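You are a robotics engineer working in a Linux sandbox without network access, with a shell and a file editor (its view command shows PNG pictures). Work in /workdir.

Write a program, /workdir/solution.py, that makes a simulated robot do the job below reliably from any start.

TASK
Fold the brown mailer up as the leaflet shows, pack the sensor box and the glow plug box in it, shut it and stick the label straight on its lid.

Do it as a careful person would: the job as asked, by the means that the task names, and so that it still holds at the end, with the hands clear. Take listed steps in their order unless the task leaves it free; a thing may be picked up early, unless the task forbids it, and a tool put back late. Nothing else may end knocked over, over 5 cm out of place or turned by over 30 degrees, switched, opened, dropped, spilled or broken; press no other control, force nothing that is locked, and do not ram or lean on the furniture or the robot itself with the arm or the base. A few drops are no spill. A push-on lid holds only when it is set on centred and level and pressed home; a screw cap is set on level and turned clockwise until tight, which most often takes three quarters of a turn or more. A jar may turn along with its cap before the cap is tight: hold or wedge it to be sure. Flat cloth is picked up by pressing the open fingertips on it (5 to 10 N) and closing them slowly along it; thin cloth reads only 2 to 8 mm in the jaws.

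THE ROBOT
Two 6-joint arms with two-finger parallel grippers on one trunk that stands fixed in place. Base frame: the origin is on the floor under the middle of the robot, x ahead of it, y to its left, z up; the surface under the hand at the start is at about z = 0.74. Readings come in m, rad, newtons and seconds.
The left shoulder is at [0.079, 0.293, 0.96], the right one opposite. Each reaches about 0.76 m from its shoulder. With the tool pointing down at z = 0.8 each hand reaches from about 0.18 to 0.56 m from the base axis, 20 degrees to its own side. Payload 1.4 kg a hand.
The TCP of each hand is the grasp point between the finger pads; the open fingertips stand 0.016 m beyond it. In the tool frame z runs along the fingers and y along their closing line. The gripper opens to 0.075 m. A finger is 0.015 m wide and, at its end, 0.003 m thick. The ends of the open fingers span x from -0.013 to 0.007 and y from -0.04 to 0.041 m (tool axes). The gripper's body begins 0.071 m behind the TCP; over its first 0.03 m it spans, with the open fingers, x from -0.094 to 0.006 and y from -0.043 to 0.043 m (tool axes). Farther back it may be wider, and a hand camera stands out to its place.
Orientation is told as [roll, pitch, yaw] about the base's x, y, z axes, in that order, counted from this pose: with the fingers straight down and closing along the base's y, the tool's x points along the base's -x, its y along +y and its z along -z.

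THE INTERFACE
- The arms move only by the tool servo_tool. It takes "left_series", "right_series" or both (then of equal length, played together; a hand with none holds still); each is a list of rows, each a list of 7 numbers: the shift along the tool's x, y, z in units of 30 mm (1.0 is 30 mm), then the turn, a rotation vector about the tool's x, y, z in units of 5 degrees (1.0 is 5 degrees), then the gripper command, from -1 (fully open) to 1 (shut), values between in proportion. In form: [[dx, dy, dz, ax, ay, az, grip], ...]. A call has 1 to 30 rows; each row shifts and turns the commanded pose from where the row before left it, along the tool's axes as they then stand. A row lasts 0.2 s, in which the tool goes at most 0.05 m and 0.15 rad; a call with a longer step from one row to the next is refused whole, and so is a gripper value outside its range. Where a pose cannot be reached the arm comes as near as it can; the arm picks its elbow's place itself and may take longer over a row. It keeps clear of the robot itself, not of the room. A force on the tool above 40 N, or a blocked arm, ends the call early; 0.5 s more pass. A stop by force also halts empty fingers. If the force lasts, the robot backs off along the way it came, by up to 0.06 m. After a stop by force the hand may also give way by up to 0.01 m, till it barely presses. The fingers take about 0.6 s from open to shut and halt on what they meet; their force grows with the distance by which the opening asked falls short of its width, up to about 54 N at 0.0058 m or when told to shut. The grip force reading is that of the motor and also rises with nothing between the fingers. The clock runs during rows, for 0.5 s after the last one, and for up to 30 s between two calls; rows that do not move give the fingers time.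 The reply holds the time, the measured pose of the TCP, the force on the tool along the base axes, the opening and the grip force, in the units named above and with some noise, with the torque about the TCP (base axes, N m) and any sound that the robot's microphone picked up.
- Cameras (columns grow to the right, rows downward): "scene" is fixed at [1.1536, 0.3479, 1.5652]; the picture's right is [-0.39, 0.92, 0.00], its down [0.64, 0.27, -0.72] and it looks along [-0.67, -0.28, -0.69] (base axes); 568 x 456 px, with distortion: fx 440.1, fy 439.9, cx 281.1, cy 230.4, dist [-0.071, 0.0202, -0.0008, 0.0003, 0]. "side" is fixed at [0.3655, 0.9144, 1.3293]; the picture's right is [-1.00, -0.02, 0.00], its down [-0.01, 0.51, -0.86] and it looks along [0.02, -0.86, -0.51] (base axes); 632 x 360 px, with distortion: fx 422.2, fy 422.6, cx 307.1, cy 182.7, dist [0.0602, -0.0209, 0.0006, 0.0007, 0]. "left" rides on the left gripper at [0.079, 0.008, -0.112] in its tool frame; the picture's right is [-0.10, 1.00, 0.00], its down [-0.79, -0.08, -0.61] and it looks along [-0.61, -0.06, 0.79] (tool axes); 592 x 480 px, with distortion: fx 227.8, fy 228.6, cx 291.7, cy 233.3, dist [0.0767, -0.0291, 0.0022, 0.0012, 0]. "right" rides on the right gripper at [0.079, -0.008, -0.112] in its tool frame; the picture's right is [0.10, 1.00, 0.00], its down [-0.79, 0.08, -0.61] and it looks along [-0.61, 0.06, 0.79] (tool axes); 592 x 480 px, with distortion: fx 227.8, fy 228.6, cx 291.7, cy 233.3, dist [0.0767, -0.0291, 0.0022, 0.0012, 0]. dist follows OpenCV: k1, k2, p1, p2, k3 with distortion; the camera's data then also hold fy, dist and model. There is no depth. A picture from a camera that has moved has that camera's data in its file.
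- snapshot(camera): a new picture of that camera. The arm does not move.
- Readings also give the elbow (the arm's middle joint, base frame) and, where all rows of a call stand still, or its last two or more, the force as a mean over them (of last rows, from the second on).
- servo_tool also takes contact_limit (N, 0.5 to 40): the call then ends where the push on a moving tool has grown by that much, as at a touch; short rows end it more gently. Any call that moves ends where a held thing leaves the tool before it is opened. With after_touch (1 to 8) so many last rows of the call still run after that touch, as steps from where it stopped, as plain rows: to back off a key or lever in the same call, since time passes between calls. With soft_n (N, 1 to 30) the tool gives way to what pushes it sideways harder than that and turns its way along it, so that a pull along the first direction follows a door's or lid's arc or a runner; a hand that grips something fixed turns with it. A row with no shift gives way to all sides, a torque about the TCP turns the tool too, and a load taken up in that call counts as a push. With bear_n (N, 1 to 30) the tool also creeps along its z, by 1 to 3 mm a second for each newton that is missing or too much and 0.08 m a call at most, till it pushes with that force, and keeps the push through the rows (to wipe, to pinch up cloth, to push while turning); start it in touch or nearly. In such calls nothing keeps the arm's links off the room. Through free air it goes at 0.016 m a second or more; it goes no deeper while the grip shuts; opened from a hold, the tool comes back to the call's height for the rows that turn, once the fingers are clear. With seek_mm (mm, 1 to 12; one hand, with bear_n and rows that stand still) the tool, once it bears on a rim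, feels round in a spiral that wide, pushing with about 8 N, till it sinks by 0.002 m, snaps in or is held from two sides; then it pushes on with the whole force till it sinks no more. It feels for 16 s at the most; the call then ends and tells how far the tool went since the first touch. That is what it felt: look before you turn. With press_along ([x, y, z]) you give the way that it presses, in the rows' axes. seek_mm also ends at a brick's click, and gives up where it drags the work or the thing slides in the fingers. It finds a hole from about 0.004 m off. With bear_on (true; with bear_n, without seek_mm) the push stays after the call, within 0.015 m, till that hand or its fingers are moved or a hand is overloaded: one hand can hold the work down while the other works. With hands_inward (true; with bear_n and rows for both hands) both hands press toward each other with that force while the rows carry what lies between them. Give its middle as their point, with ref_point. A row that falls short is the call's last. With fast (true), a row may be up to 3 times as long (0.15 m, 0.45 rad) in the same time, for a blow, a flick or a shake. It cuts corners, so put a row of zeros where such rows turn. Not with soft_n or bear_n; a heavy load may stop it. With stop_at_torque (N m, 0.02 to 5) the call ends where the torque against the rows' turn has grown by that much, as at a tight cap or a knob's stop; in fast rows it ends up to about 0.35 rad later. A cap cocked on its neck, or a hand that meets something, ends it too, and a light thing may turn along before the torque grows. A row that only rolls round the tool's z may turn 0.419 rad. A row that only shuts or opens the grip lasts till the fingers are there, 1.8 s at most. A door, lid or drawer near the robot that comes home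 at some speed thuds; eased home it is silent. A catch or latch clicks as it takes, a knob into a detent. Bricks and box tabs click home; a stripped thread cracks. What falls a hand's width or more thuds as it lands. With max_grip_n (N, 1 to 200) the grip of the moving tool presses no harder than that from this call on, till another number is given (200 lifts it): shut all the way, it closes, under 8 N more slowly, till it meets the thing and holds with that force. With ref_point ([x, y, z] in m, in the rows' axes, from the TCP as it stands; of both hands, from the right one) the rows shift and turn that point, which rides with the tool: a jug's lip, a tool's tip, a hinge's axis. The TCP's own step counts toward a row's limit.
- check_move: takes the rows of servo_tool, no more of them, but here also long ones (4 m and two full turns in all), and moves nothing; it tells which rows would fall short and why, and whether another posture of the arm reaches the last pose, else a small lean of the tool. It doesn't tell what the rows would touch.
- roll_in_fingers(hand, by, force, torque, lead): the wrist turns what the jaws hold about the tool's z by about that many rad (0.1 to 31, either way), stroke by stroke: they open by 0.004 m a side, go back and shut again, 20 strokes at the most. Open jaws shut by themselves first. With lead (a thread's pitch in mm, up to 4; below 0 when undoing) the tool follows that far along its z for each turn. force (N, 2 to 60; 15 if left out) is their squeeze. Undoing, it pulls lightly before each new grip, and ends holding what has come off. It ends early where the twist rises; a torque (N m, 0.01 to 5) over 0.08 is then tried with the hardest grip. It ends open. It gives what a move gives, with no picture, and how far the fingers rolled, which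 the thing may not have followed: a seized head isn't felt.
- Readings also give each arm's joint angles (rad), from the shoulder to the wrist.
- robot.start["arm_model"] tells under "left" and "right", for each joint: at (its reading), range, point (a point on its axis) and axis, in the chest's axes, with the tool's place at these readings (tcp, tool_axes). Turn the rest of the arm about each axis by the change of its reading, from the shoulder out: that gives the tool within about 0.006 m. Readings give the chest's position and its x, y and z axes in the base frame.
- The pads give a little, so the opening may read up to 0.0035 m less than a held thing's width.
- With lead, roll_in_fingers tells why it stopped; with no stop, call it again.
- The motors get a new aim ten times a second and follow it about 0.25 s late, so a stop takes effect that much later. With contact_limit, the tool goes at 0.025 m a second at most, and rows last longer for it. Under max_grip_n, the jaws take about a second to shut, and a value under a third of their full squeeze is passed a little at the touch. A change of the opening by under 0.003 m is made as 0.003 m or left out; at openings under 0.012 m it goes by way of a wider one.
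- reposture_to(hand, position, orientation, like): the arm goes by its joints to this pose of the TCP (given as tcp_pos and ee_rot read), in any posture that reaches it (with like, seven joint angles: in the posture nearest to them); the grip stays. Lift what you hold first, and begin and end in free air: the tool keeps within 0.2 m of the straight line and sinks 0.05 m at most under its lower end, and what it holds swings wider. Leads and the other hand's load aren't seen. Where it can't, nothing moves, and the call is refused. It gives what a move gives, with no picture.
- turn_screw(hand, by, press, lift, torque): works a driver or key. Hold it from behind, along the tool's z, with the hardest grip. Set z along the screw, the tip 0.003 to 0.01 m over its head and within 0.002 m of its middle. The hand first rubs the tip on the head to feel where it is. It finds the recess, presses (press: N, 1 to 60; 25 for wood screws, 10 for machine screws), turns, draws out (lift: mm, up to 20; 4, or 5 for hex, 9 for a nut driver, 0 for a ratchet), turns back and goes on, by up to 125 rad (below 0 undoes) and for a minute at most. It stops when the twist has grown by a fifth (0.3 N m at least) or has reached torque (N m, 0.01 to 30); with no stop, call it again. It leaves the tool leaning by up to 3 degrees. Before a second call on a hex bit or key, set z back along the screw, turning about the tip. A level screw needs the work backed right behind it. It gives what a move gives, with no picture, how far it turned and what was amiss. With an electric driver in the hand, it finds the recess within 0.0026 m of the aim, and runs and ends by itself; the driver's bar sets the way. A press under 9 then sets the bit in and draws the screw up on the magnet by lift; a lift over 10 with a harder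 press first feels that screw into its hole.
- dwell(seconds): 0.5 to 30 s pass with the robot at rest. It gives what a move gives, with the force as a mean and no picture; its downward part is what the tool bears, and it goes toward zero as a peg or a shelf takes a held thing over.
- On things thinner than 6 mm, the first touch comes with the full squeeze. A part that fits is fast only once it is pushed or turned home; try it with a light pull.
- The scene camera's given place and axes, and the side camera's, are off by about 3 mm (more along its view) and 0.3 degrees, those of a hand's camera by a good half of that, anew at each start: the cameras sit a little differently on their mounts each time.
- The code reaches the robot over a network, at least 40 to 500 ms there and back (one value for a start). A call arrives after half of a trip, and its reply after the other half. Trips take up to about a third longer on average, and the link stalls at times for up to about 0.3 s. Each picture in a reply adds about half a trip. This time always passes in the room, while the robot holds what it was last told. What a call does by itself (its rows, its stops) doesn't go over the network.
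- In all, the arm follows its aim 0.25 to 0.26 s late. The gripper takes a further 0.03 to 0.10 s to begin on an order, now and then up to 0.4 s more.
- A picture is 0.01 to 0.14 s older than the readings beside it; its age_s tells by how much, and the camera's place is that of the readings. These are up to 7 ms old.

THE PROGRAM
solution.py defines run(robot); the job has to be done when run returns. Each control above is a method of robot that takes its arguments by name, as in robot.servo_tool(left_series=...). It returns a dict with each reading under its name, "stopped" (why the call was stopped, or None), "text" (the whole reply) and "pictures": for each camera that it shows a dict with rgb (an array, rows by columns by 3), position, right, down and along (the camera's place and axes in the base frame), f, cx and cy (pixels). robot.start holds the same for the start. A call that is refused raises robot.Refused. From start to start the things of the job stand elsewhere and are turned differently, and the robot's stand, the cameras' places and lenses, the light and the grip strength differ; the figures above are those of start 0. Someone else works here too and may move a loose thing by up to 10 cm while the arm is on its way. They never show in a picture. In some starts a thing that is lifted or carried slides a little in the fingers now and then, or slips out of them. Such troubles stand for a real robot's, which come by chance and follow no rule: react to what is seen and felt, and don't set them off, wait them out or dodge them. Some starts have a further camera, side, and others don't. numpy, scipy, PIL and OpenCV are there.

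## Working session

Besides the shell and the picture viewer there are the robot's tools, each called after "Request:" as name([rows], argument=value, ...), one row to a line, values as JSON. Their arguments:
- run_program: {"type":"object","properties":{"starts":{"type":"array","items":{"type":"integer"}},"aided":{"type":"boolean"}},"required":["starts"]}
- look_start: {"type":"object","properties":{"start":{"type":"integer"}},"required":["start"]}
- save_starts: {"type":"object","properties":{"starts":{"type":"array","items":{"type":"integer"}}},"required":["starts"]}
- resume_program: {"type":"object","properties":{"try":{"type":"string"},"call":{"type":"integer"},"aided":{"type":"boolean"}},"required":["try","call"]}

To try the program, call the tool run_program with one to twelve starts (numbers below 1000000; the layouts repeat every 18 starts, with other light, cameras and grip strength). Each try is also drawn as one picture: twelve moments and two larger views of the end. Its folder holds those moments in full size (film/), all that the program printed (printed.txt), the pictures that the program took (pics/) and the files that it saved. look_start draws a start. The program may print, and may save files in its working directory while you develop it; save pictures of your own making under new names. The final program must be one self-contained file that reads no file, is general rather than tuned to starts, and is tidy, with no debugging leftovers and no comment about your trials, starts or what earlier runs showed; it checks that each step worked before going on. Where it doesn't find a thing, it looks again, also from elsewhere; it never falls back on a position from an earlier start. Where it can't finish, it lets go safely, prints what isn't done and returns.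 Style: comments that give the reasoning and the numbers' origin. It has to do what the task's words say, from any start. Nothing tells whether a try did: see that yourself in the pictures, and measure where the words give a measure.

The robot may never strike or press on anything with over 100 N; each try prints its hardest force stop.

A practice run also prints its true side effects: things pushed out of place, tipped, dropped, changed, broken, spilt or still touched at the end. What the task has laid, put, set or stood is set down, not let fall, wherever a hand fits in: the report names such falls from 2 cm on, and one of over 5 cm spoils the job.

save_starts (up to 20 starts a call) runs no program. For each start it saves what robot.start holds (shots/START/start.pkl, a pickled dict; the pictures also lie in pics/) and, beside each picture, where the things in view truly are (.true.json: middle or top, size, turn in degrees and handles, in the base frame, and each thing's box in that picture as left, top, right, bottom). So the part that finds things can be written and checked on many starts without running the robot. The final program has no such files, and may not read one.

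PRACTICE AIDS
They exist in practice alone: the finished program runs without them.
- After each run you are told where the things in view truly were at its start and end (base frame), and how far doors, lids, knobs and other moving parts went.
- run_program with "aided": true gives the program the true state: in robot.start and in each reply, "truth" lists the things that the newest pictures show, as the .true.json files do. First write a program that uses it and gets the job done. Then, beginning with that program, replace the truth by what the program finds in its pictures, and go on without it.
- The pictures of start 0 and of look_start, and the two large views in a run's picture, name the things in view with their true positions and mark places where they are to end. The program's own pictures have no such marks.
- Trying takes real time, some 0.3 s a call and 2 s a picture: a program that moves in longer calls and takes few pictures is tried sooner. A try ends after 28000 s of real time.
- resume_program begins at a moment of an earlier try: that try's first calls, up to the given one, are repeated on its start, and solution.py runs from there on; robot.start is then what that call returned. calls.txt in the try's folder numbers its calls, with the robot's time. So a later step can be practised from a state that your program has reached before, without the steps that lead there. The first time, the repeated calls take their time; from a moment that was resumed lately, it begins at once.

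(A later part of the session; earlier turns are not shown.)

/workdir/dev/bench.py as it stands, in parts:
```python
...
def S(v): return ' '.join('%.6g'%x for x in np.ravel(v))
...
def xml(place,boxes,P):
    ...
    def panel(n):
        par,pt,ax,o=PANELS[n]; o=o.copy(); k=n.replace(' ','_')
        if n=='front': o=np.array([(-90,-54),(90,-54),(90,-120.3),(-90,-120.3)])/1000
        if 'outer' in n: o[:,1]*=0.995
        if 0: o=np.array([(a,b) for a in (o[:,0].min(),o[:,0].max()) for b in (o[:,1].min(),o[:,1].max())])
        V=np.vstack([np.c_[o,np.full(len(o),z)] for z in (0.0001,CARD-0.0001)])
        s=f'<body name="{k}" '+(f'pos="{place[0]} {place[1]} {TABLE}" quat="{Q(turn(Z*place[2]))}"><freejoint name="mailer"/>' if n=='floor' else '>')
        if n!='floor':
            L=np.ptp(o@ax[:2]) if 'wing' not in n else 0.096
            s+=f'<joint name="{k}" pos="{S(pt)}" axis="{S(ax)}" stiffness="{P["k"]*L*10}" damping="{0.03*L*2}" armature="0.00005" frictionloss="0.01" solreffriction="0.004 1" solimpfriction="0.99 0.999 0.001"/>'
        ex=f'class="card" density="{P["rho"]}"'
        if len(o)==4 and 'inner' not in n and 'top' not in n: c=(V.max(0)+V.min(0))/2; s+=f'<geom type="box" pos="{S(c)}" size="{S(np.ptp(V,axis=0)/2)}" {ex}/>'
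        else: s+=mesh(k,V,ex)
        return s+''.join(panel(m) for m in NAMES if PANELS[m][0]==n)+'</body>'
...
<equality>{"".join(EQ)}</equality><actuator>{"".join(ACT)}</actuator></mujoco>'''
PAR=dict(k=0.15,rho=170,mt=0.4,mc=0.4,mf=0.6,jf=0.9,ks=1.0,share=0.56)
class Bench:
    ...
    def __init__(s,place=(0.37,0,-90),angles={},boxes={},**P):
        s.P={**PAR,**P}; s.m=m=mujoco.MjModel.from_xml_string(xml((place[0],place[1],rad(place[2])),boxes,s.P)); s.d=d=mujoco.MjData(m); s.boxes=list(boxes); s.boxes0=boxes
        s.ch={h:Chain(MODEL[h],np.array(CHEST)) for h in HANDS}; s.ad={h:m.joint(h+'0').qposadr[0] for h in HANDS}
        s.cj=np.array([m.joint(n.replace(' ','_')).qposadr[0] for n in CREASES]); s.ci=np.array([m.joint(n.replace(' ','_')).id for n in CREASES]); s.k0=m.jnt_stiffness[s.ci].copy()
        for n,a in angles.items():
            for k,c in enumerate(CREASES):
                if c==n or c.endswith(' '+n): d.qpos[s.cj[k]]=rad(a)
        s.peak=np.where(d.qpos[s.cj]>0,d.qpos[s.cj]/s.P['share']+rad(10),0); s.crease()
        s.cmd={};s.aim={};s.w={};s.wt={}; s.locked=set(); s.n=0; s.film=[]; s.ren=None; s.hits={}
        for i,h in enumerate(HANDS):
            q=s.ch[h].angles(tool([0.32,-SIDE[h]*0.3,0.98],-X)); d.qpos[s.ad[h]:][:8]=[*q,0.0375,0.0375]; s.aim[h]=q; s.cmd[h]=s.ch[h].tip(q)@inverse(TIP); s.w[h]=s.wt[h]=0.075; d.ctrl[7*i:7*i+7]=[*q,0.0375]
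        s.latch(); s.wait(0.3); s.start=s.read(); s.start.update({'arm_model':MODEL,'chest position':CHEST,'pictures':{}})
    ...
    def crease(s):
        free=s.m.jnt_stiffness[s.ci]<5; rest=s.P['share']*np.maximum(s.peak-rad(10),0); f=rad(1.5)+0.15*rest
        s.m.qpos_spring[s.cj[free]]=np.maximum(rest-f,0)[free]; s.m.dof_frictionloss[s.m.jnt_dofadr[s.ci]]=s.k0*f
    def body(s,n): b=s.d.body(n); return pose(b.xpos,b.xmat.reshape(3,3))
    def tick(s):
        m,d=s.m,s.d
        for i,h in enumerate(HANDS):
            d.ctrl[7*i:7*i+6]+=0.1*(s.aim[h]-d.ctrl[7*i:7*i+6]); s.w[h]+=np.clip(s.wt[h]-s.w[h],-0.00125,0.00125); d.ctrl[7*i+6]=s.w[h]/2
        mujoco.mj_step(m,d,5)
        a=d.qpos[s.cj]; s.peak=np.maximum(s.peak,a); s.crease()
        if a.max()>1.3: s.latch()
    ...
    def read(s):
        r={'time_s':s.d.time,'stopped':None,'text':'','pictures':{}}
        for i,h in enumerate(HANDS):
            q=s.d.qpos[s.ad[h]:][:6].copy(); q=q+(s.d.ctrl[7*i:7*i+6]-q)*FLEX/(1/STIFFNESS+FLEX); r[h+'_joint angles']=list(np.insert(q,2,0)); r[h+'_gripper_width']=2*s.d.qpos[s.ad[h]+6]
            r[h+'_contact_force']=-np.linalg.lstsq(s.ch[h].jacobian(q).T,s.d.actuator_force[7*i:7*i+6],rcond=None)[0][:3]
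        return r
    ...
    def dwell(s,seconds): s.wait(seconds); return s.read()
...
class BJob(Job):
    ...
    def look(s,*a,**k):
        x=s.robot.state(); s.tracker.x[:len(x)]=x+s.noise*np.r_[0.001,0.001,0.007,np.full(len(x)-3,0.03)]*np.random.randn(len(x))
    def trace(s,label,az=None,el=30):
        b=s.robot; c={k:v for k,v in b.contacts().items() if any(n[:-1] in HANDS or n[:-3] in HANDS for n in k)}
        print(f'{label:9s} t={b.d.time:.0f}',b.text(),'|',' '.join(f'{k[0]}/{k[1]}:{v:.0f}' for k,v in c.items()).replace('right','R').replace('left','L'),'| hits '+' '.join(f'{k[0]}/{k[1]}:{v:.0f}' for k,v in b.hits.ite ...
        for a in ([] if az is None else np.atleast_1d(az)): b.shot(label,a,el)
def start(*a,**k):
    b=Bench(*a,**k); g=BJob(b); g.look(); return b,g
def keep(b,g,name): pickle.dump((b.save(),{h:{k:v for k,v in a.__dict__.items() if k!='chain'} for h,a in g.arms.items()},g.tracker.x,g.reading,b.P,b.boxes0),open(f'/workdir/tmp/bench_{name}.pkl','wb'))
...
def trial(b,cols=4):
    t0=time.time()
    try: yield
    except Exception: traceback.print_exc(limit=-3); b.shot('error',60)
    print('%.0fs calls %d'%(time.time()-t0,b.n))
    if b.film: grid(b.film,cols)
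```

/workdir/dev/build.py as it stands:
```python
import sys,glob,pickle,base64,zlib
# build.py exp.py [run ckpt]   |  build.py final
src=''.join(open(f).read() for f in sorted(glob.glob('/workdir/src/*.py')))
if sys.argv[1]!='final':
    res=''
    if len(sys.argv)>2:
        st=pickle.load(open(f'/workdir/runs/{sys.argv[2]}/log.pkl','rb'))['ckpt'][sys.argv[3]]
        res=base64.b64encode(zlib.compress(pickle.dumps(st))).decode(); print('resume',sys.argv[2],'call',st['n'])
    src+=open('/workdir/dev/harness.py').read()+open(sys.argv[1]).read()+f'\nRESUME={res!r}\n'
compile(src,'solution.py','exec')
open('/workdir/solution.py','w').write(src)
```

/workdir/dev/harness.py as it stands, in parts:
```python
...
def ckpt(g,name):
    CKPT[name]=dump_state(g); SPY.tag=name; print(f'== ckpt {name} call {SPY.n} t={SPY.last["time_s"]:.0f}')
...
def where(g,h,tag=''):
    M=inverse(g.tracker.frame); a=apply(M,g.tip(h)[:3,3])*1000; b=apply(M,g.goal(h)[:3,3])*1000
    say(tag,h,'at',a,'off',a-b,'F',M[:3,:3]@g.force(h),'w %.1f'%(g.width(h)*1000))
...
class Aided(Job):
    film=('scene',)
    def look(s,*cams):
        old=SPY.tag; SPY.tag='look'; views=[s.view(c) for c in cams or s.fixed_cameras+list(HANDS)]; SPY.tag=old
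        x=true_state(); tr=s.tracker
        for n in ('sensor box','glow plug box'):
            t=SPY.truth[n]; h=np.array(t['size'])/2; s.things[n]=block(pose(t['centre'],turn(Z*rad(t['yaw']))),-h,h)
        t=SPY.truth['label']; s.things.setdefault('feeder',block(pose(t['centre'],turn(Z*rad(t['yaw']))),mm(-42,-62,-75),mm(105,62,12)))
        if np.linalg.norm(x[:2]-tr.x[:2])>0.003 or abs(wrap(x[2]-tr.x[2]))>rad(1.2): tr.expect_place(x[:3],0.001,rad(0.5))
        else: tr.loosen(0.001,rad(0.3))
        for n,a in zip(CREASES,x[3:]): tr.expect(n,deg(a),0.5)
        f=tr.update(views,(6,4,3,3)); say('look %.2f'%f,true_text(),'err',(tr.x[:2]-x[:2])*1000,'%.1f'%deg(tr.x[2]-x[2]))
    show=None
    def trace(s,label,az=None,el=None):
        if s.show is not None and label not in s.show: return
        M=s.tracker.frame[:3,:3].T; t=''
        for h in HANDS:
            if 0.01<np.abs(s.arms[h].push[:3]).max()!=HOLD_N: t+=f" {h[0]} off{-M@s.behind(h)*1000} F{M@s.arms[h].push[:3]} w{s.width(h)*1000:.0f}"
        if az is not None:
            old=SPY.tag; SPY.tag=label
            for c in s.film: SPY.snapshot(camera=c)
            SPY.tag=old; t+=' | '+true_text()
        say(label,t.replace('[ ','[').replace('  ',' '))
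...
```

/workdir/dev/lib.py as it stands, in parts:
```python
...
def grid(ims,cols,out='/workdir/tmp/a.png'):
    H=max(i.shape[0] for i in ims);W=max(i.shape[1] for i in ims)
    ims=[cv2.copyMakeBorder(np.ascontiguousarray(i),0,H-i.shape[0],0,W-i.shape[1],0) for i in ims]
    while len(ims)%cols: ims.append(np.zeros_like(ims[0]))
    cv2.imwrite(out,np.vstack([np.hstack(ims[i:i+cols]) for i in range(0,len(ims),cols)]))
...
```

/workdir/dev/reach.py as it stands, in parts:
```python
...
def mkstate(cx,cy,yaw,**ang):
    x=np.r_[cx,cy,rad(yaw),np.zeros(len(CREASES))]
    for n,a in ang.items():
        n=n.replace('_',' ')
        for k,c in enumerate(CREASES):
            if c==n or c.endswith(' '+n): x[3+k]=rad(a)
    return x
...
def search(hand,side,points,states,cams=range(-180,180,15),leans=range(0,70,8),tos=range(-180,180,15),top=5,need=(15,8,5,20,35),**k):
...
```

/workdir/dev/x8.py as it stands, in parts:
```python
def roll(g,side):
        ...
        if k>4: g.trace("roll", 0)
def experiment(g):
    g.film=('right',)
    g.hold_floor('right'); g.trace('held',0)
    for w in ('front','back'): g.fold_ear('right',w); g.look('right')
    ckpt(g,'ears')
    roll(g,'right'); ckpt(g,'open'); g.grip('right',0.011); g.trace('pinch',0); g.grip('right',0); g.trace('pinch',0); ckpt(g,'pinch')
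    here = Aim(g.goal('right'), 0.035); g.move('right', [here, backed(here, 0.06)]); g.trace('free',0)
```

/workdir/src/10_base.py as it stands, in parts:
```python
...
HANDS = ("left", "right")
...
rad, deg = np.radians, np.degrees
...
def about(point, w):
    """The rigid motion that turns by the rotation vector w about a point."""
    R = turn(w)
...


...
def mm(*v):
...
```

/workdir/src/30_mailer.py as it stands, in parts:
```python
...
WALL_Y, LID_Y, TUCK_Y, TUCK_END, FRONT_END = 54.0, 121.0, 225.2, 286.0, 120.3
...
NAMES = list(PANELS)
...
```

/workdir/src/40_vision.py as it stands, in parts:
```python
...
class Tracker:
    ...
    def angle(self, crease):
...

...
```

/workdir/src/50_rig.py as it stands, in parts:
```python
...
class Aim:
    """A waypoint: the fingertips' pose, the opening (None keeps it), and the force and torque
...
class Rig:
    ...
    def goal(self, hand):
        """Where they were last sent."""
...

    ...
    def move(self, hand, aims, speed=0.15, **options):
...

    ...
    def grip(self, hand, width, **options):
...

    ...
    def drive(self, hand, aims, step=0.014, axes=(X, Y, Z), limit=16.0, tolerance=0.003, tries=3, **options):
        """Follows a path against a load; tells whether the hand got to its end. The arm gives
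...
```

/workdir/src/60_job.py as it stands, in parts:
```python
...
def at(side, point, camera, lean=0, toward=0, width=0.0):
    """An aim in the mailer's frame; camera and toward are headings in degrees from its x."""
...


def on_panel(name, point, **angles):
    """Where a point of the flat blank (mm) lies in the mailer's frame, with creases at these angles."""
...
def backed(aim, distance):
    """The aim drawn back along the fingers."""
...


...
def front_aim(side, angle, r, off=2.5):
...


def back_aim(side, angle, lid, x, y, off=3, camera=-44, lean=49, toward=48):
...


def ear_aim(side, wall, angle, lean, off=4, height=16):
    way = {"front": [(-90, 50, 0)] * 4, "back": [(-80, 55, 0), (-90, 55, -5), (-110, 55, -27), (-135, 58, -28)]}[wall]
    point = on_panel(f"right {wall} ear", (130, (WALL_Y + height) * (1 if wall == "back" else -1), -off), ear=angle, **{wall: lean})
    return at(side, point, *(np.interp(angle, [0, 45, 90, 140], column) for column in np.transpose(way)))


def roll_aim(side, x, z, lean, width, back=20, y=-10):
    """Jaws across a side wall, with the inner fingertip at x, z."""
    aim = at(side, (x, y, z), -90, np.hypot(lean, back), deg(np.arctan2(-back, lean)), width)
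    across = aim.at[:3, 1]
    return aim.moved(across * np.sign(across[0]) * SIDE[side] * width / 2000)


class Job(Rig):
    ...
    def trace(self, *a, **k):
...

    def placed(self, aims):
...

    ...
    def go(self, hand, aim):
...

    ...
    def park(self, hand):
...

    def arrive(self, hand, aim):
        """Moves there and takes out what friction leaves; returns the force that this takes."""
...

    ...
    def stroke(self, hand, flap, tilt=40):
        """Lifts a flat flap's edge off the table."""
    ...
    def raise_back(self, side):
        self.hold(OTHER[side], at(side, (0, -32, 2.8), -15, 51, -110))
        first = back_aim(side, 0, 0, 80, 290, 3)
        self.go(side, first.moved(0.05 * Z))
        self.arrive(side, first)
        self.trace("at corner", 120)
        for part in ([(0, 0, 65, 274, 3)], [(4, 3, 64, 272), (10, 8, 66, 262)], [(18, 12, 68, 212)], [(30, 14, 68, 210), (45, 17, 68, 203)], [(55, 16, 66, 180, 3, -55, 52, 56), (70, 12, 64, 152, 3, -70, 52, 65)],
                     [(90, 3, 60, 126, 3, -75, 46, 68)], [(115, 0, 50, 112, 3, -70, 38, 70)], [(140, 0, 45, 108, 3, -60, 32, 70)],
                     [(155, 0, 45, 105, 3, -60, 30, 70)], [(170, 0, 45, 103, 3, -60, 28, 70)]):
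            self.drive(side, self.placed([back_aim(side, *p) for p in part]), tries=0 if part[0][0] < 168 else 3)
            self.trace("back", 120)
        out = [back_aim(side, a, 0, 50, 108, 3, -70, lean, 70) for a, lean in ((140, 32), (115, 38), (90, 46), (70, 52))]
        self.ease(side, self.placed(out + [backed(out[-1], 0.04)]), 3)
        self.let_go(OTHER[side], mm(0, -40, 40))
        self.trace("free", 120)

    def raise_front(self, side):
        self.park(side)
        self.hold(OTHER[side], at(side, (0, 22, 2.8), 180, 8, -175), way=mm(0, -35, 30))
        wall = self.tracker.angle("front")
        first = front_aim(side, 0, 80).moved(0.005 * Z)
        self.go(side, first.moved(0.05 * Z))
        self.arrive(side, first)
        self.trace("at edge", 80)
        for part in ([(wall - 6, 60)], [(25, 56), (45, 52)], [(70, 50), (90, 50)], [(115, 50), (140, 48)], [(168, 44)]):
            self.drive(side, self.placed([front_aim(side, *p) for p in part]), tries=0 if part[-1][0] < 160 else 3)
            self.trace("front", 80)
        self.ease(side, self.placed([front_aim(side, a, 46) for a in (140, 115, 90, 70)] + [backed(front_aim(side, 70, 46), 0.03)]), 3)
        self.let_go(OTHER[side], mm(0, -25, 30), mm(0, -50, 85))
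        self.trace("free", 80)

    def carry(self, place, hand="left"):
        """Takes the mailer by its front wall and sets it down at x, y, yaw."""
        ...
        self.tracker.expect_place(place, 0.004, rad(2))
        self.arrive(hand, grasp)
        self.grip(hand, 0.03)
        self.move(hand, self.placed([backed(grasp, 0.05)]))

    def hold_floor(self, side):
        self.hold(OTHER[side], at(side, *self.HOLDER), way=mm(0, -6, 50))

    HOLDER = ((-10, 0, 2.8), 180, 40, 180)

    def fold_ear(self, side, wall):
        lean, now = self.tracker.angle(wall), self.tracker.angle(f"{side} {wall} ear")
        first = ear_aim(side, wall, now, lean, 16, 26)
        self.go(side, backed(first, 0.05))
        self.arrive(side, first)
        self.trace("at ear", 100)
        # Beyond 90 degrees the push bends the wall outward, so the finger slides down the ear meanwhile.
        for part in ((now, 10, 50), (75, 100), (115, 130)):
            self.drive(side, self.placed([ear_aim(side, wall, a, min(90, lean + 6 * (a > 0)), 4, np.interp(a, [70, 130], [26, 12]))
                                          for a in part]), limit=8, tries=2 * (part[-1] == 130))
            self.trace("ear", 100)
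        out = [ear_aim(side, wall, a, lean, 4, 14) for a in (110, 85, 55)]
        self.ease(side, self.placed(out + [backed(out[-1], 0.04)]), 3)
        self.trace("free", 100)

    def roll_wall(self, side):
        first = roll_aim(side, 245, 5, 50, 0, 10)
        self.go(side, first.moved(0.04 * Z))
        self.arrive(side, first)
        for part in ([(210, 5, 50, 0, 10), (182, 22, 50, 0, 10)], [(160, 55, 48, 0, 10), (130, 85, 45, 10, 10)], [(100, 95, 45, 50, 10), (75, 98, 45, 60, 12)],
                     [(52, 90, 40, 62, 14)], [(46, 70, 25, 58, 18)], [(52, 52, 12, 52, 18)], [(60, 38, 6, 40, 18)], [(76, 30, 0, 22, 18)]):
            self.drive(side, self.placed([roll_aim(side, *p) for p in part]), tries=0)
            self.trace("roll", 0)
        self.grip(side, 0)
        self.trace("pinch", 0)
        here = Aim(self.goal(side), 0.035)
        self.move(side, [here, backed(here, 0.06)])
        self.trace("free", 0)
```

```bash
cd /workdir && python3 - <<'EOF'
p='dev/bench.py'; s=open(p).read()
s=s.replace("s.peak=np.where(d.qpos[s.cj]>0,d.qpos[s.cj]/s.P['share']+rad(10),0); s.crease()","m.qpos_spring[s.cj]=d.qpos[s.cj]; s.peak=0; m.dof_frictionloss[m.jnt_dofadr[s.ci]]=s.k0*rad(0.7)")
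old=s[s.index("        free=s.m.jnt_stiffness[s.ci]<5"):s.index("    def body(s,n)")]
new='''        free=s.m.jnt_stiffness[s.ci]<5; a=s.d.qpos[s.cj]; r=s.m.qpos_spring[s.cj]; y=rad(10); k=s.P['share']
        lo=k*(a-y); hi=k*(a+y); r=np.where(a>0,np.maximum(r,lo),np.minimum(r,hi))
        r=r+(a>0)*np.maximum((k+0.1)*(a-y)-r,0)*0.01/13+(a<0)*np.minimum((k+0.1)*(a+y)-r,0)*0.01/13
        r=np.where(r>0,np.minimum(r,np.maximum(a+1.2*y,0)),np.maximum(r,np.minimum(a-1.2*y,0)))
        s.m.qpos_spring[s.cj[free]]=r[free]
'''
s=s.replace(old,new).replace("a=d.qpos[s.cj]; s.peak=np.maximum(s.peak,a); s.crease()","a=d.qpos[s.cj]; s.crease()").replace("share=0.56","share=0.55")
s=s.replace('''axis="{S(ax)}" stiffness=''','''axis="{S(ax)}" range="-1.22 3.3" stiffness=''')
open(p,'w').write(s)
p='src/60_job.py'; s=open(p).read()
old=s[s.index("def ear_aim"):s.index("def roll_aim")]
new='''def ear_aim(side, wall, angle, lean, off=4, height=16):
    way = {"front": [(-125, 50, -35)] + [(-90, 50, 0)] * 4,
           "back": [(-50, 55, 35), (-80, 55, 0), (-90, 55, -5), (-110, 55, -27), (-135, 58, -28)]}[wall]
    point = on_panel(f"right {wall} ear", (130, (WALL_Y + height) * (1 if wall == "back" else -1), -off), ear=angle, **{wall: lean})
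    return at(side, point, *(np.interp(angle, [-35, 0, 45, 90, 140], column) for column in np.transpose(way)))


'''
s=s.replace(old,new)
s=s.replace("first = ear_aim(side, wall, now, lean, 16, 26)","first = ear_aim(side, wall, now, lean, 18, 26)")
s=s.replace("for part in ((now, 10, 50), (75, 100), (115, 130)):","for part in ((now, 10, 50), (75, 100), (130, 160)):").replace("tries=2 * (part[-1] == 130))","tries=2 * (part[-1] == 160))")
s=s.replace("for a in (110, 85, 55)]","for a in (130, 100, 70)]")
s=s.replace('''[(155, 0, 45, 105, 3, -60, 30, 70)], [(170, 0, 45, 103, 3, -60, 28, 70)]):
            self.drive(side, self.placed([back_aim(side, *p) for p in part]), tries=0 if part[0][0] < 168 else 3)
            self.trace("back", 120)
''','''[(158, 0, 45, 105, 3, -60, 30, 70)]):
            self.drive(side, self.placed([back_aim(side, *p) for p in part]), tries=0 if part[0][0] < 150 else 2, limit=10)
            self.trace("back", 120)
        self.robot.dwell(seconds=28)
        self.trace("peak", 120)
''')
s=s.replace('''[(168, 44)]):
            self.drive(side, self.placed([front_aim(side, *p) for p in part]), tries=0 if part[-1][0] < 160 else 3)
            self.trace("front", 80)
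''','''[(156, 46)]):
            self.drive(side, self.placed([front_aim(side, *p) for p in part]), tries=0 if part[-1][0] < 150 else 2, limit=10)
            self.trace("front", 80)
        self.robot.dwell(seconds=28)
        self.trace("peak", 80)
''')
s=s.replace("for a, lean in ((140, 32), (115, 38), (90, 46), (70, 52))]","for a, lean in ((140, 32), (115, 38), (95, 46), (78, 50))]")
s=s.replace("for a in (140, 115, 90, 70)] + [backed(front_aim(side, 70, 46), 0.03)]","for a in (140, 115, 95, 78)] + [backed(front_aim(side, 78, 46), 0.03)]")
open(p,'w').write(s)
EOF
cat > tmp/b1.py <<'EOF'
import sys; sys.path.insert(0,'/workdir/dev')
from bench import *
b,g=start((0.415,0.065,-26),{'front':15,'tuck':19})
g.show=('peak','free','held','gripped','at ear')
with trial(b):
    g.raise_back('left'); g.look(); keep(b,g,'back'); g.raise_front('right'); g.look(); keep(b,g,'front')
    g.carry(np.array([0.405,0.10,rad(-90)])); g.look(); keep(b,g,'turned')
    for h in HANDS: g.stroke(h,'inner'); g.look(); g.park(h)
    keep(b,g,'inner'); g.hold_floor('right'); g.trace('held',100); g.look()
    for w in ('front','back'): g.fold_ear('right',w); g.look()
    keep(b,g,'ears'); g.show=None; b.film=[]; g.roll_wall('right')
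EOF
python3 - <<'EOF'
p='/workdir/dev/bench.py'; s=open(p).read()
s=s.replace("    def trace(s,label,az=None,el=30):\n","    show=None\n    def trace(s,label,az=None,el=30):\n        if s.show is not None and label not in s.show: return\n")
open(p,'w').write(s)
EOF
python3 tmp/b1.py
```

```text
peak      t=74 (415,61,-25) up -0 tilt 0 front=11 back=148 lid=-23 tuck=19 LBE=-4 RBE=-4 RW=-10 | floor/Ra:17 floor/Rb:9 back/La:4 back/Lb:7 Rtip/R_wing:1 | hits front/righttip:1 righttip/right_front_ear:1 right4/tuck:3 righttip/right_wing:2
free      t=79 (415,61,-25) up -0 tilt 0 front=14 back=89 lid=-9 tuck=19 |  | hits righttip/right_wing:1
peak      t=139 (417,64,-24) up -0 tilt 0 front=145 back=82 lid=-10 tuck=19 | floor/La:12 floor/Lb:12 front/Ra:5 front/Rb:1 lid/Ltip:0 | hits lid/lefttip:1
free      t=144 (417,67,-25) up -0 tilt 0 front=87 back=88 lid=-9 tuck=19 |  | hits lid/lefttip:0
gripped   t=154 (418,68,-25) up 0 tilt 0 front=87 back=88 lid=-9 tuck=19 | front/La:59 front/Lb:54 
gripped   t=171 (403,102,-90) up -0 tilt 0 front=87 back=88 lid=-9 tuck=19 | table/La:12 L_outer/Lb:8 L_top/Lb:10 L_inner/La:9 
free      t=178 (403,96,-90) up -0 tilt 0 front=86 back=88 lid=-9 tuck=19 LI=18 |  | hits lefttip/left_front_ear:0
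gripped   t=188 (402,95,-90) up -0 tilt 0 front=86 back=88 lid=-9 tuck=19 LI=18 | table/Rb:6 R_outer/Ra:7 R_top/Ra:9 R_inner/Rb:9 
free      t=194 (402,97,-90) up -0 tilt 0 front=86 back=88 lid=-9 tuck=19 LI=18 RI=18 |  | hits righttip/right_front_ear:0
held      t=204 (402,96,-90) up -0 tilt 0 front=86 back=86 lid=-11 tuck=19 LI=18 RI=18 | floor/La:13 floor/Lb:13 | hits left4/tuck:3
at ear    t=208 (402,96,-90) up -0 tilt 0 front=86 back=86 lid=-11 tuck=19 LI=18 RI=18 | floor/La:13 floor/Lb:13 
free      t=221 (405,107,-86) up -0 tilt 0 front=85 back=84 lid=-10 tuck=19 LI=18 RFE=66 RBE=19 RW=21 RI=18 | floor/La:14 floor/Lb:14 | hits righttip/right_wing:7 left4/tuck:0
at ear    t=225 (405,107,-86) up -0 tilt 0 front=85 back=84 lid=-10 tuck=19 LI=18 RFE=66 RBE=19 RW=21 RI=18 | floor/La:14 floor/Lb:13 
free      t=243 (405,108,-86) up -0 tilt 0 front=85 back=84 lid=-10 tuck=19 LI=18 RFE=50 RBE=84 RW=21 RI=17 | floor/La:13 floor/Lb:13 | hits righttip/right_inner:7 table/righttip:7 righttip/right_front_ear:1
roll      t=251 (405,107,-86) up -0 tilt 0 front=85 back=84 lid=-10 tuck=19 LI=18 RFE=50 RBE=84 RW=21 RO=12 RT=10 RI=28 | floor/La:13 floor/Lb:13 R_inner/Ra:0 
roll      t=256 (405,108,-86) up -0 tilt 0 front=75 back=84 lid=-10 tuck=19 LI=18 RFE=77 RBE=84 RW=21 RO=59 RT=15 RI=27 | floor/La:13 floor/Lb:13 R_inner/Ra:1 
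roll      t=259 (405,108,-86) up -0 tilt 0 front=77 back=84 lid=-10 tuck=19 LI=18 RFE=81 RBE=84 RW=21 RO=67 RT=40 RI=40 | floor/La:13 floor/Lb:13 R_outer/Rb:1 R_inner/Ra:1 
roll      t=261 (405,108,-86) up -0 tilt 0 front=78 back=77 lid=-6 tuck=19 LI=18 RFE=87 RBE=87 RW=35 RO=82 RT=38 RI=37 | floor/La:14 floor/Lb:13 Rtip/R_wing:4 R_outer/Rb:1 R_inner/Ra:1 | hits righttip/right_wing:5
roll      t=263 (405,108,-86) up -0 tilt 0 front=80 back=71 lid=-5 tuck=19 LI=18 RFE=89 RBE=91 RW=68 RO=90 RT=46 RI=42 | floor/La:14 floor/Lb:13 Rtip/R_wing:4 R_outer/Rb:1 R_inner/Ra:1 | hits righttip/right_wing:5
roll      t=265 (405,108,-86) up -0 tilt 0 front=81 back=55 lid=21 tuck=19 LI=18 RFE=88 RBE=86 RW=82 RO=85 RT=63 RI=55 | floor/La:14 floor/Lb:13 Rtip/R_wing:3 R_outer/Rb:1 R_inner/Ra:2 | hits righttip/right_wing:4
roll      t=266 (405,108,-86) up -0 tilt 0 front=81 back=54 lid=23 tuck=19 LI=18 RFE=89 RBE=91 RW=88 RO=88 RT=62 RI=68 | floor/La:14 floor/Lb:13 Rtip/R_wing:5 R_outer/Rb:2 R_inner/Ra:3 | hits righttip/right_wing:6
roll      t=267 (405,108,-86) up -0 tilt 0 front=81 back=53 lid=24 tuck=19 LI=18 RFE=89 RBE=91 RW=90 RO=90 RT=54 RI=100 | floor/La:14 floor/Lb:13 Rtip/R_wing:9 R_outer/Rb:7 R_inner/Ra:5 | hits righttip/right_wing:11
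pinch     t=268 (405,109,-86) up -0 tilt 0 front=83 back=53 lid=24 tuck=19 LI=18 RFE=90 RBE=91 RW=84 RO=91 RT=48 RI=132 | floor/La:15 floor/Lb:14 Rtip/R_wing:12 R_outer/Rb:45 R_inner/Ra:33 | hits righttip/right_wing:17
free      t=270 (405,109,-86) up -0 tilt 0 front=83 back=62 lid=8 tuck=19 LI=18 RFE=76 RBE=84 RW=45 RO=43 RT=31 RI=68 | floor/La:13 floor/Lb:13 | hits righttip/right_wing:5
28s calls 171
```

```bash
cd /workdir && cat > tmp/s1.py <<'EOF'
import sys; sys.path.insert(0,'/workdir/dev')
from reach import *
for wall in ('front','back'):
  for a in (60,100,130,160):
    for side in ('right',):
        sts=[mkstate(0.405,cy,-90,front=90,back=90,lid=l,tuck=20,inner=18,**{f'right_{wall}_ear':a,'right_front_ear' if wall=='back' else 'right_back_ear':85 if wall=='back' else -10}) for cy,l in ((0.0,-15),(0.1,-15))]
        pt=tuple(on_panel(f"right {wall} ear",(130,(54+np.interp(a,[70,130],[26,13]))*(1 if wall=='back' else -1),-4),ear=a,**{wall:90}).round(0))
        print(wall,a)
        names=[n for n in NAMES if n not in ('right front ear','floor') ] if wall=='back' else [n for n in NAMES if n not in ('floor','right back ear')]
        search(side,side,[pt],sts,leans=range(15,70,7),names=names,other=at('right',(-35,0,2.8),180,40,180),top=4,need=(15,6,8,20,25),skip=2)
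EOF
python3 tmp/s1.py | sed 's/np.float64//g'
```

```text
front 60
  2.73 (((115.0), (-22.0), (27.0)), -105, 50, -15) [ 43  16  36  91 137]
  2.59 (((115.0), (-22.0), (27.0)), -90, 50, -15) [ 43  16  37  90 137]
  2.46 (((115.0), (-22.0), (27.0)), -75, 57, -15) [ 37  15  34  93 138]
  2.45 (((115.0), (-22.0), (27.0)), -120, 43, -30) [ 38  15  39  81 132]
front 100
  2.20 (((88.0), (-14.0), (21.0)), -105, 57, -30) [ 34  13  25  74 118]
  2.18 (((88.0), (-14.0), (21.0)), -90, 57, -30) [ 34  13  28  76 118]
  2.15 (((88.0), (-14.0), (21.0)), -75, 57, -30) [ 33  13  25  85 113]
  2.08 (((88.0), (-14.0), (21.0)), -120, 43, -15) [ 51  12  30 110 110]
front 130
  1.32 (((68.0), (-20.0), (14.0)), -75, 64, -15) [ 35   8  11  99 103]
  1.30 (((68.0), (-20.0), (14.0)), -75, 57, -15) [41  8 21 96 99]
  1.26 (((68.0), (-20.0), (14.0)), -105, 57, -15) [ 40   8  16  90 102]
  1.22 (((68.0), (-20.0), (14.0)), -135, 36, 0) [ 38   7  16 148  87]
front 160
  0.50 (((54.0), (-35.0), (14.0)), 0, 43, 15) [ 46   3  27 174  26]
  0.18 (((54.0), (-35.0), (14.0)), -30, 57, 0) [ 36   1   7 150  58]
  0.12 (((54.0), (-35.0), (14.0)), -120, 43, 0) [ 47   1  12 116  78]
  0.08 (((54.0), (-35.0), (14.0)), -165, 36, 15) [  9   0   7 173  71]
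back 60
  2.36 (((115.0), (22.0), (27.0)), -90, 57, -15) [ 36  14  31 132 138]
  2.18 (((115.0), (22.0), (27.0)), -105, 50, 0) [ 38  13  25 162 137]
  2.08 (((115.0), (22.0), (27.0)), -90, 57, 0) [ 31  14  29 159 138]
  2.01 (((115.0), (22.0), (27.0)), -105, 50, -15) [ 42  12  36 135 137]
back 100
  2.27 (((88.0), (14.0), (21.0)), -120, 50, -30) [ 44  14  30 110 112]
  2.19 (((88.0), (14.0), (21.0)), -135, 43, -30) [ 37  13  30 128 109]
  2.18 (((88.0), (14.0), (21.0)), -135, 50, -45) [ 34  13  30 102 106]
  2.15 (((88.0), (14.0), (21.0)), -120, 50, -45) [ 36  13  31  94 100]
back 130
  2.33 (((68.0), (20.0), (14.0)), -135, 50, -45) [ 35  15  23 108  87]
  1.73 (((68.0), (20.0), (14.0)), -120, 57, -45) [31 10 18 95 89]
  1.40 (((68.0), (20.0), (14.0)), -150, 36, -45) [ 21   9  28 142  61]
  1.37 (((68.0), (20.0), (14.0)), -150, 43, -45) [ 21  14  23 131  74]
back 160
  1.38 (((54.0), (35.0), (14.0)), -105, 50, -75) [ 42   9  24 102  34]
  1.32 (((54.0), (35.0), (14.0)), -135, 57, -60) [27  8 18 91 64]
  1.28 (((54.0), (35.0), (14.0)), -135, 57, -45) [ 32   8  16 115  81]
  1.17 (((54.0), (35.0), (14.0)), -90, 50, -75) [ 44   7  19 104  29]
```

```bash
cd /workdir && python3 - <<'EOF'
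p='src/60_job.py'; s=open(p).read()
s=s.replace('''[(-125, 50, -35)] + [(-90, 50, 0)] * 4,''','''[(-125, 50, -35), (-105, 50, -15), (-100, 50, -15), (-95, 56, -25), (-85, 57, -12)],''')
s=s.replace('''(-90, 55, -5), (-110, 55, -27), (-135, 58, -28)]}''','''(-90, 55, -10), (-120, 50, -30), (-135, 52, -45)]}''')
s=s.replace('''(75, 100), (130, 160)):''','''(75, 100), (125, 146)):''').replace("tries=2 * (part[-1] == 160))","tries=2 * (part[-1] == 146))")
s=s.replace('''            self.trace("ear", 100)
        out = [ear_aim(side, wall, a, lean, 4, 14) for a in (130, 100, 70)]''','''            self.trace("ear", 100)
        self.robot.dwell(seconds=8)
        out = [ear_aim(side, wall, a, lean, 4, 14) for a in (120, 95, 68)]''')
s=s.replace("at(side, (0, -32, 2.8), -15, 51, -110))","at(side, *self.BACK_HOLDER))").replace("    HOLDER = ((-10, 0, 2.8), 180, 40, 180)","    HOLDER = ((-20, -5, 2.8), 180, 40, 180)\n    BACK_HOLDER = ((0, -32, 2.8), -15, 51, -110)")
open(p,'w').write(s)
EOF
cat > tmp/b3.py <<'EOF'
import sys; sys.path.insert(0,'/workdir/dev')
from bench import *
films=[]
for H in (((0,-25,2.8),-15,38,-110),((0,-25,2.8),-15,28,-110),((0,-32,2.8),-5,25,-100)):
    b,g=start((0.415,0.065,-26),{'front':15,'tuck':19}); g.BACK_HOLDER=H; g.show=('peak','free')
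    with trial(b): g.raise_back('left')
    films+=b.film
grid(films,4)
EOF
python3 tmp/b3.py
```

```text
peak      t=74 (415,61,-24) up -0 tilt 0 front=15 back=148 lid=-46 tuck=19 LBE=-4 RBE=-4 RW=-12 | floor/Ra:17 floor/Rb:9 back/La:4 back/Lb:7 Rtip/R_wing:2 | hits right3/tuck:2 right4/tuck:1 righttip/right_wing:3 lid/righttip:1
free      t=79 (415,61,-24) up -0 tilt 0 front=15 back=88 lid=-25 tuck=19 |  | hits righttip/right_wing:2
10s calls 46
peak      t=73 (416,61,-24) up -0 tilt 0 front=15 back=148 lid=-62 tuck=19 LBE=-4 RBE=-4 RW=-12 | floor/Ra:17 floor/Rb:9 back/La:4 back/Lb:7 Rtip/R_wing:3 | hits right4/tuck:2 righttip/right_wing:5 lid/righttip:2
free      t=78 (416,61,-24) up -0 tilt 0 front=15 back=87 lid=-35 tuck=19 |  | hits righttip/right_wing:2
12s calls 46
peak      t=73 (416,61,-25) up -0 tilt 0 front=15 back=149 lid=-53 tuck=10 LBE=-5 RBE=-5 | floor/Ra:17 floor/Rb:9 back/La:4 back/Lb:7 R4/tuck:1 | hits right4/tuck:1
free      t=78 (416,61,-25) up -0 tilt 0 front=15 back=88 lid=-29 tuck=19 |  | hits right4/tuck:1
7s calls 46
```

```bash
cd /workdir && sed -i 's/BACK_HOLDER = ((0, -32, 2.8), -15, 51, -110)/BACK_HOLDER = ((0, -27, 2.8), -12, 39, -108)/' src/60_job.py && python3 tmp/b1.py | cut -c1-220 | tail -14 && python3 - <<'EOF'
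s=open('/workdir/dev/x8.py').read()
s=s[:s.index('def experiment')]+'''def experiment(g):
    g.film=('side',); g.show=('peak',)
    g.raise_back('left'); g.look('scene','side'); ckpt(g,'back')
    g.raise_front('right'); g.look('scene','side'); ckpt(g,'front')
    g.carry(np.array([0.405,0.10,rad(-90)])); g.look('scene','left'); ckpt(g,'turned')
    for h in ('left','right'): g.stroke(h,'inner'); g.look(h); g.park(h)
    ckpt(g,'inner'); g.hold_floor('right')
    for w in ('front','back'): g.fold_ear('right',w); g.look('right')
    ckpt(g,'ears'); g.show=None; g.film=('right','side')
    roll(g,'right'); ckpt(g,'open'); g.grip('right',0.011); g.trace('pinch',0); g.grip('right',0); g.trace('pinch',0); ckpt(g,'pinch')
    here = Aim(g.goal('right'), 0.035); g.move('right', [here, backed(here, 0.06)]); g.trace('free',0)
'''
open('/workdir/dev/x8.py','w').write(s)
EOF
python3 dev/build.py dev/x8.py 024_start1 stroked
```

```text
free      t=230 (401,97,-90) up -0 tilt 0 front=86 back=87 lid=-19 tuck=19 LI=18 RFE=80 RI=18 | floor/La:13 floor/Lb:13 | hits front/lefttip:0
at ear    t=235 (401,97,-90) up -0 tilt 0 front=86 back=87 lid=-19 tuck=19 LI=18 RFE=80 RI=18 | floor/La:13 floor/Lb:13 
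free      t=260 (402,98,-90) up -0 tilt 0 front=86 back=87 lid=-20 tuck=19 LI=18 RFE=80 RBE=78 RI=18 | floor/La:13 floor/Lb:13 
roll      t=267 (402,98,-90) up -0 tilt 0 front=86 back=87 lid=-20 tuck=19 LI=18 RFE=80 RBE=78 RO=12 RT=10 RI=28 | floor/La:13 floor/Lb:13 R_inner/Ra:0 
roll      t=273 (402,98,-90) up -0 tilt 0 front=85 back=85 lid=-19 tuck=19 LI=18 RFE=83 RBE=83 RO=61 RT=10 RI=25 | floor/La:13 floor/Lb:13 R_inner/Ra:1 
roll      t=276 (402,98,-90) up -0 tilt 0 front=85 back=85 lid=-19 tuck=19 LI=18 RFE=87 RBE=87 RO=78 RT=30 RI=34 | floor/La:13 floor/Lb:13 R_inner/Ra:1 
roll      t=277 (402,98,-90) up -0 tilt 0 front=85 back=86 lid=-19 tuck=19 LI=18 RFE=88 RBE=88 RO=85 RT=38 RI=38 | floor/La:13 floor/Lb:13 R_outer/Rb:1 R_inner/Ra:1 
roll      t=280 (402,98,-90) up -0 tilt 0 front=86 back=86 lid=-19 tuck=19 LI=18 RFE=89 RBE=89 RO=89 RT=52 RI=43 | floor/La:13 floor/Lb:13 R_inner/Ra:1 
roll      t=282 (402,98,-90) up -0 tilt 0 front=86 back=86 lid=-19 tuck=19 LI=18 RFE=87 RBE=88 RO=81 RT=66 RI=56 | floor/La:13 floor/Lb:13 R_inner/Ra:2 
roll      t=283 (402,98,-90) up -0 tilt 0 front=86 back=86 lid=-20 tuck=19 LI=18 RFE=88 RBE=88 RO=85 RT=72 RI=66 | floor/La:13 floor/Lb:13 R_outer/Rb:1 R_inner/Ra:2 
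roll      t=284 (402,98,-90) up -0 tilt 0 front=86 back=86 lid=-20 tuck=19 LI=18 RFE=89 RBE=89 RO=89 RT=81 RI=81 | floor/La:13 floor/Lb:13 R_outer/Rb:3 R_inner/Ra:3 
pinch     t=285 (402,98,-90) up -0 tilt 0 front=86 back=87 lid=-20 tuck=19 LI=18 RFE=89 RBE=89 RO=90 RT=90 RI=90 | floor/La:13 floor/Lb:13 R_outer/Rb:54 R_inner/Ra:54 
free      t=286 (402,98,-90) up -0 tilt 0 front=86 back=87 lid=-20 tuck=19 LI=18 RFE=89 RBE=89 RO=90 RT=90 RI=90 | floor/La:13 floor/Lb:13 
26s calls 171
resume 024_start1 call 79
```

Request:
resume_program(try="024_start1", call=79, aided=true)

```text
start 1: the program ran to its end; ended at 412 s after 215 calls; force stops 0; side effects: po mailer is still touched; picture: runs/034_start1/film.png
truly, at the start (base frame, m): brown mailer middle [0.471, 0.086, 0.741], turned -44.0 degrees; sensor box middle [0.391, 0.435, 0.75], turned 142.0 degrees; brown mailer inside top [0.473, 0.089, 0.743], turned -44.0 degrees; glow plug box middle [0.525, 0.424, 0.749], turned 44.0 degrees; label middle [0.477, -0.326, 0.815], turned -94.0 degrees; brown mailer front wall middle [0.41, 0.024, 0.741], turned to 0.0 degrees (shut 90.0, open 0.0); brown mailer left front ear middle [0.329, 0.103, 0.741], turned to -0.0 degrees (shut 90.0, open 0.0); brown mailer left inner wall middle [0.326, 0.225, 0.741], turned to 0.0 degrees (shut 90.0, open 0.0); brown mailer left wall top middle [0.353, 0.2, 0.741], turned to 0.0 degrees (shut 90.0, open 0.0); brown mailer left outer wall middle [0.379, 0.174, 0.741], turned to -0.0 degrees (shut 90.0, open 0.0); brown mailer left back ear middle [0.448, 0.227, 0.741], turned to 0.0 degrees (shut 90.0, open 0.0); brown mailer right front ear middle [0.493, -0.055, 0.741], turned to -0.0 degrees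 (shut 90.0, open 0.0); brown mailer left lid wing middle [0.514, 0.285, 0.741], turned to 0.0 degrees (shut 90.0, open 0.0); brown mailer back wall middle [0.531, 0.149, 0.741], turned to -0.0 degrees (shut 90.0, open 0.0); brown mailer right outer wall middle [0.562, -0.002, 0.741], turned to -0.0 degrees (shut 90.0, open 0.0); brown mailer right wall top middle [0.589, -0.027, 0.741], turned to 0.0 degrees (shut 90.0, open 0.0)
truly, at the end (base frame, m): brown mailer middle [0.402, 0.097, 0.741], turned -90.0 degrees; sensor box middle [0.391, 0.435, 0.75], turned 142.0 degrees; brown mailer inside top [0.406, 0.097, 0.743], turned -90.0 degrees; glow plug box middle [0.537, 0.412, 0.749], turned 46.0 degrees; label middle [0.477, -0.326, 0.815], turned -94.0 degrees; brown mailer right inner wall middle [0.401, -0.01, 0.815], turned to 69.6 degrees (shut 90.0, open 0.0); brown mailer front wall middle [0.343, 0.097, 0.774], turned to 80.8 degrees (shut 90.0, open 0.0); brown mailer right front ear middle [0.366, 0.005, 0.777], turned to 86.2 degrees (shut 90.0, open 0.0); brown mailer back wall middle [0.463, 0.096, 0.774], turned to 77.9 degrees (shut 90.0, open 0.0); brown mailer right wall top middle [0.401, -0.039, 0.797], turned to 33.1 degrees (shut 90.0, open 0.0); brown mailer right outer wall middle [0.401, -0.018, 0.768], turned to 51.0 degrees (shut 90.0, open 0.0); brown mailer right back ear middle [0.439, 0.003, 0.778], turned to 82.4 degrees (shut 90.0, open 0.0); brown mailer left outer wall middle [0.403, 0.224, 0.742], turned to 0.1 degrees (shut 90.0, open 0.0); brown mailer left front ear middle [0.339, 0.211, 0.772], turned to -11.1 degrees (shut 90.0, open 0.0); brown mailer left back ear middle [0.469, 0.209, 0.772], turned to -12.8 degrees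 (shut 90.0, open 0.0); brown mailer right lid wing middle [0.492, -0.011, 0.854], turned to -1.3 degrees (shut 90.0, open 0.0)
truly, parts that move: brown mailer front wall turns from 90 (shut) to 0 (open) degrees: 0 at the start, 0 to 145.4 on the way, 80.8 at the end; brown mailer left front ear turns from 90 (shut) to 0 (open) degrees: -0 at the start, -24.7 to -0 on the way, -11.1 at the end; brown mailer left inner wall turns from 90 (shut) to 0 (open) degrees: 0 at the start, -0.2 to 42.8 on the way, 17.5 at the end; brown mailer left wall top turns from 90 (shut) to 0 (open) degrees: 0 at the start, -0.4 to 0.3 on the way, -0.3 at the end; brown mailer left outer wall turns from 90 (shut) to 0 (open) degrees: -0 at the start, -0.1 to 0.7 on the way, 0.1 at the end; brown mailer left back ear turns from 90 (shut) to 0 (open) degrees: 0 at the start, -27.2 to 0 on the way, -12.8 at the end; brown mailer right front ear turns from 90 (shut) to 0 (open) degrees: -0 at the start, -24.7 to 145.3 on the way, 86.2 at the end; brown mailer left lid wing turns from 90 (shut) to 0 (open) degrees: 0 at the start, 0 to 0.1 on the way, 0.1 at the end
   [118] !!  the right forearm leant on something, up to 5 N: 
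   [119] !!  the right forearm leant on something, up to 6 N: 
   [120] !!  the right forearm leant on something, up to 6 N: 
   [121] !!  the right forearm leant on something, up to 6 N: 
   [122] !!  the right forearm leant on something, up to 5 N: 
[126 t=182] peak  l off[-3.8 -3.7 11.8] F[3.6 -2.9 -8.9] w0 | (416,64,-26) front=15 back=146 lid=-30 tuck=19 LBE=-27 RBE=-27 RW=-4
   [127] !!  the right forearm leant on something, up to 11 N: 
[130 t=187] look 0.69 back=84 lid=-14 LBE=-13 err [0.1 0.2] 0.2
== ckpt back call 130 t=187
[158 t=246] peak  r off[-1.1 4.1 9.8] F[0.3 6.1 -5.6] w0 | front=145 LFE=-25 RFE=-25 RBE=-13 RW=-1
[162 t=251] look 0.88 front=87 LFE=-11 RFE=-11 err [-0.2 -0.7] 0.4
== ckpt front call 162 t=251
[179 t=269] look 0.72 (402,96,-91) back=81 err [ 0.1 -0. ] 0.5
== ckpt turned call 179 t=269
[189 t=291] look 0.34 (402,94,-91) LI=18 err [0.4 2. ] 0.5
[200 t=312] look 0.34 RI=16 err [ 1.  -0.1] 0.5
== ckpt inner call 201 t=314
[226 t=349] look 0.41 front=82 RFE=86 err [ 1.8 -0.6] 0.3
[247 t=377] look 0.67 back=76 RBE=82 err [ 1.4 -0.8] 0.3
== ckpt ears call 247 t=377
[274 t=400] roll  r off[-3.5 2.4 0.9] F[0.6 -0.4 -1.7] w52 | front=81 RFE=89 RBE=90 RO=88 RT=66 RI=53
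[277 t=402] roll  r off[-3.5 2.7 4.4] F[1.1 -0.7 -1.3] w40 | RBE=89 RT=64 RI=74
   [278] !! stopped in row 2 (right hand): the held thing left the tool; the commanded pose is now the measured one
[281 t=404] roll  | (402,96,-90) RO=89 RT=53 RI=106
   [282] !! stopped in row 1 (right hand): the held thing left the tool; the commanded pose is now the measured one
[285 t=407] roll  | back=77 RT=52 RI=111
== ckpt open call 285 t=407
[288 t=409] pinch  | RFE=90 RBE=90 RO=90 RT=50 RI=122
[291 t=410] pinch  | back=78 RT=55 RI=124
== ckpt pinch call 291 t=410
[294 t=412] free  | RFE=86 RBE=82 RO=51 RT=33 RI=70
== ckpt end call 294 t=412
```

```bash
cd /workdir && python3 - <<'EOF'
p='src/60_job.py'; s=open(p).read()
s=s.replace('''    def roll_wall(self, side):''','''    def right_wall(self, side, wall):
        """Pulls a wall upright by its ear."""
        way = 1 if wall == "back" else -1
        lean = self.tracker.angle(wall)
        point = on_panel(f"right {wall} ear", (122, way * 96, 1.4), ear=90, **{wall: lean})
        grasp = at(side, point, -90, 30, -90, 30)
        upright = Aim(about(mm(0, way * WALL_Y, 1.4), way * X * rad(96 - lean)) @ grasp.at)
        self.go(side, backed(grasp, 0.045))
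        self.arrive(side, grasp)
        self.grip(side, 0)
        self.drive(side, self.placed([upright]), limit=5, tries=1)
        self.trace("righted", 0)
        here = Aim(self.goal(side), 0.03)
        self.move(side, [here, backed(here, 0.045)])

    def roll_wall(self, side):''')
open(p,'w').write(s)
s=open('/workdir/dev/x8.py').read()
s=s[:s.index('def experiment')]+'''def experiment(g):
    g.film=('right',)
    for w in ('back','front'): g.right_wall('right',w); g.look('right')
    ckpt(g,'righted'); g.film=('right','side')
    roll(g,'right'); ckpt(g,'open')
    for w in (0.012,0.008,0): g.grip('right',w); g.trace('pinch',0)
    ckpt(g,'pinch')
    here = Aim(g.goal('right'), 0.035); g.move('right', [here, backed(here, 0.06)]); g.trace('free',0)
'''
open('/workdir/dev/x8.py','w').write(s)
EOF
cat > tmp/b2.py <<'EOF'
import sys; sys.path.insert(0,'/workdir/dev')
from bench import *
ckpt=lambda *a:None
exec(open('/workdir/dev/x8.py').read())
b,g=start((0.402,0.098,-91),{'front':82,'back':78,'lid':-12,'tuck':18,'inner':16,'right front ear':86,'right back ear':82})
with trial(b): g.hold_floor('right'); experiment(g)
EOF
python3 tmp/b2.py | cut -c1-230; python3 dev/build.py dev/x8.py 034_start1 ears
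```

```text
righted   t=17 (402,98,-91) up -0 tilt 0 front=82 back=92 lid=-16 tuck=17 LI=16 RFE=86 RBE=90 RI=16 | floor/La:13 floor/Lb:13 R_back_ear/Ra:54 R_back_ear/Rb:49 | hits left4/tuck:0
righted   t=24 (395,96,-90) up -0 tilt 0 front=94 back=77 lid=-13 tuck=18 LI=16 RFE=89 RBE=82 RI=16 | floor/La:13 floor/Lb:14 R_front_ear/Ra:57 R_front_ear/Rb:56 
roll      t=51 (395,96,-90) up -0 tilt 0 front=82 back=76 lid=-13 tuck=18 LI=16 RFE=88 RBE=87 RO=85 RT=62 RI=56 | floor/La:13 floor/Lb:13 R_outer/Rb:1 R_inner/Ra:2 
roll      t=52 (395,96,-90) up -0 tilt 0 front=82 back=77 lid=-13 tuck=18 LI=16 RFE=88 RBE=88 RO=87 RT=69 RI=68 | floor/La:13 floor/Lb:13 R_outer/Rb:1 R_inner/Ra:2 
roll      t=53 (395,96,-90) up -0 tilt 0 front=82 back=77 lid=-13 tuck=18 LI=16 RFE=89 RBE=89 RO=88 RT=67 RI=95 | floor/La:13 floor/Lb:13 R_outer/Rb:3 R_inner/Ra:3 
roll      t=54 (395,96,-90) up -0 tilt 0 front=82 back=77 lid=-13 tuck=18 LI=16 RFE=89 RBE=89 RO=89 RT=67 RI=106 | floor/La:13 floor/Lb:13 R_outer/Rb:3 R_inner/Ra:3 
pinch     t=55 (395,96,-90) up -0 tilt 0 front=82 back=78 lid=-13 tuck=18 LI=16 RFE=89 RBE=90 RO=89 RT=67 RI=110 | floor/La:13 floor/Lb:13 R_outer/Rb:3 R_inner/Ra:3 
pinch     t=56 (395,96,-90) up -0 tilt 0 front=83 back=80 lid=-13 tuck=18 LI=16 RFE=89 RBE=89 RO=89 RT=89 RI=92 | floor/La:13 floor/Lb:13 R_outer/Rb:14 R_inner/Ra:13 
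pinch     t=57 (395,96,-90) up -0 tilt 0 front=84 back=82 lid=-13 tuck=18 LI=16 RFE=89 RBE=90 RO=89 RT=90 RI=90 | floor/La:13 floor/Lb:13 R_outer/Rb:52 R_inner/Ra:53 
free      t=58 (395,96,-90) up -0 tilt 0 front=83 back=83 lid=-13 tuck=18 LI=16 RFE=90 RBE=90 RO=90 RT=90 RI=90 | floor/La:13 floor/Lb:13 
7s calls 49
resume 034_start1 call 247
```

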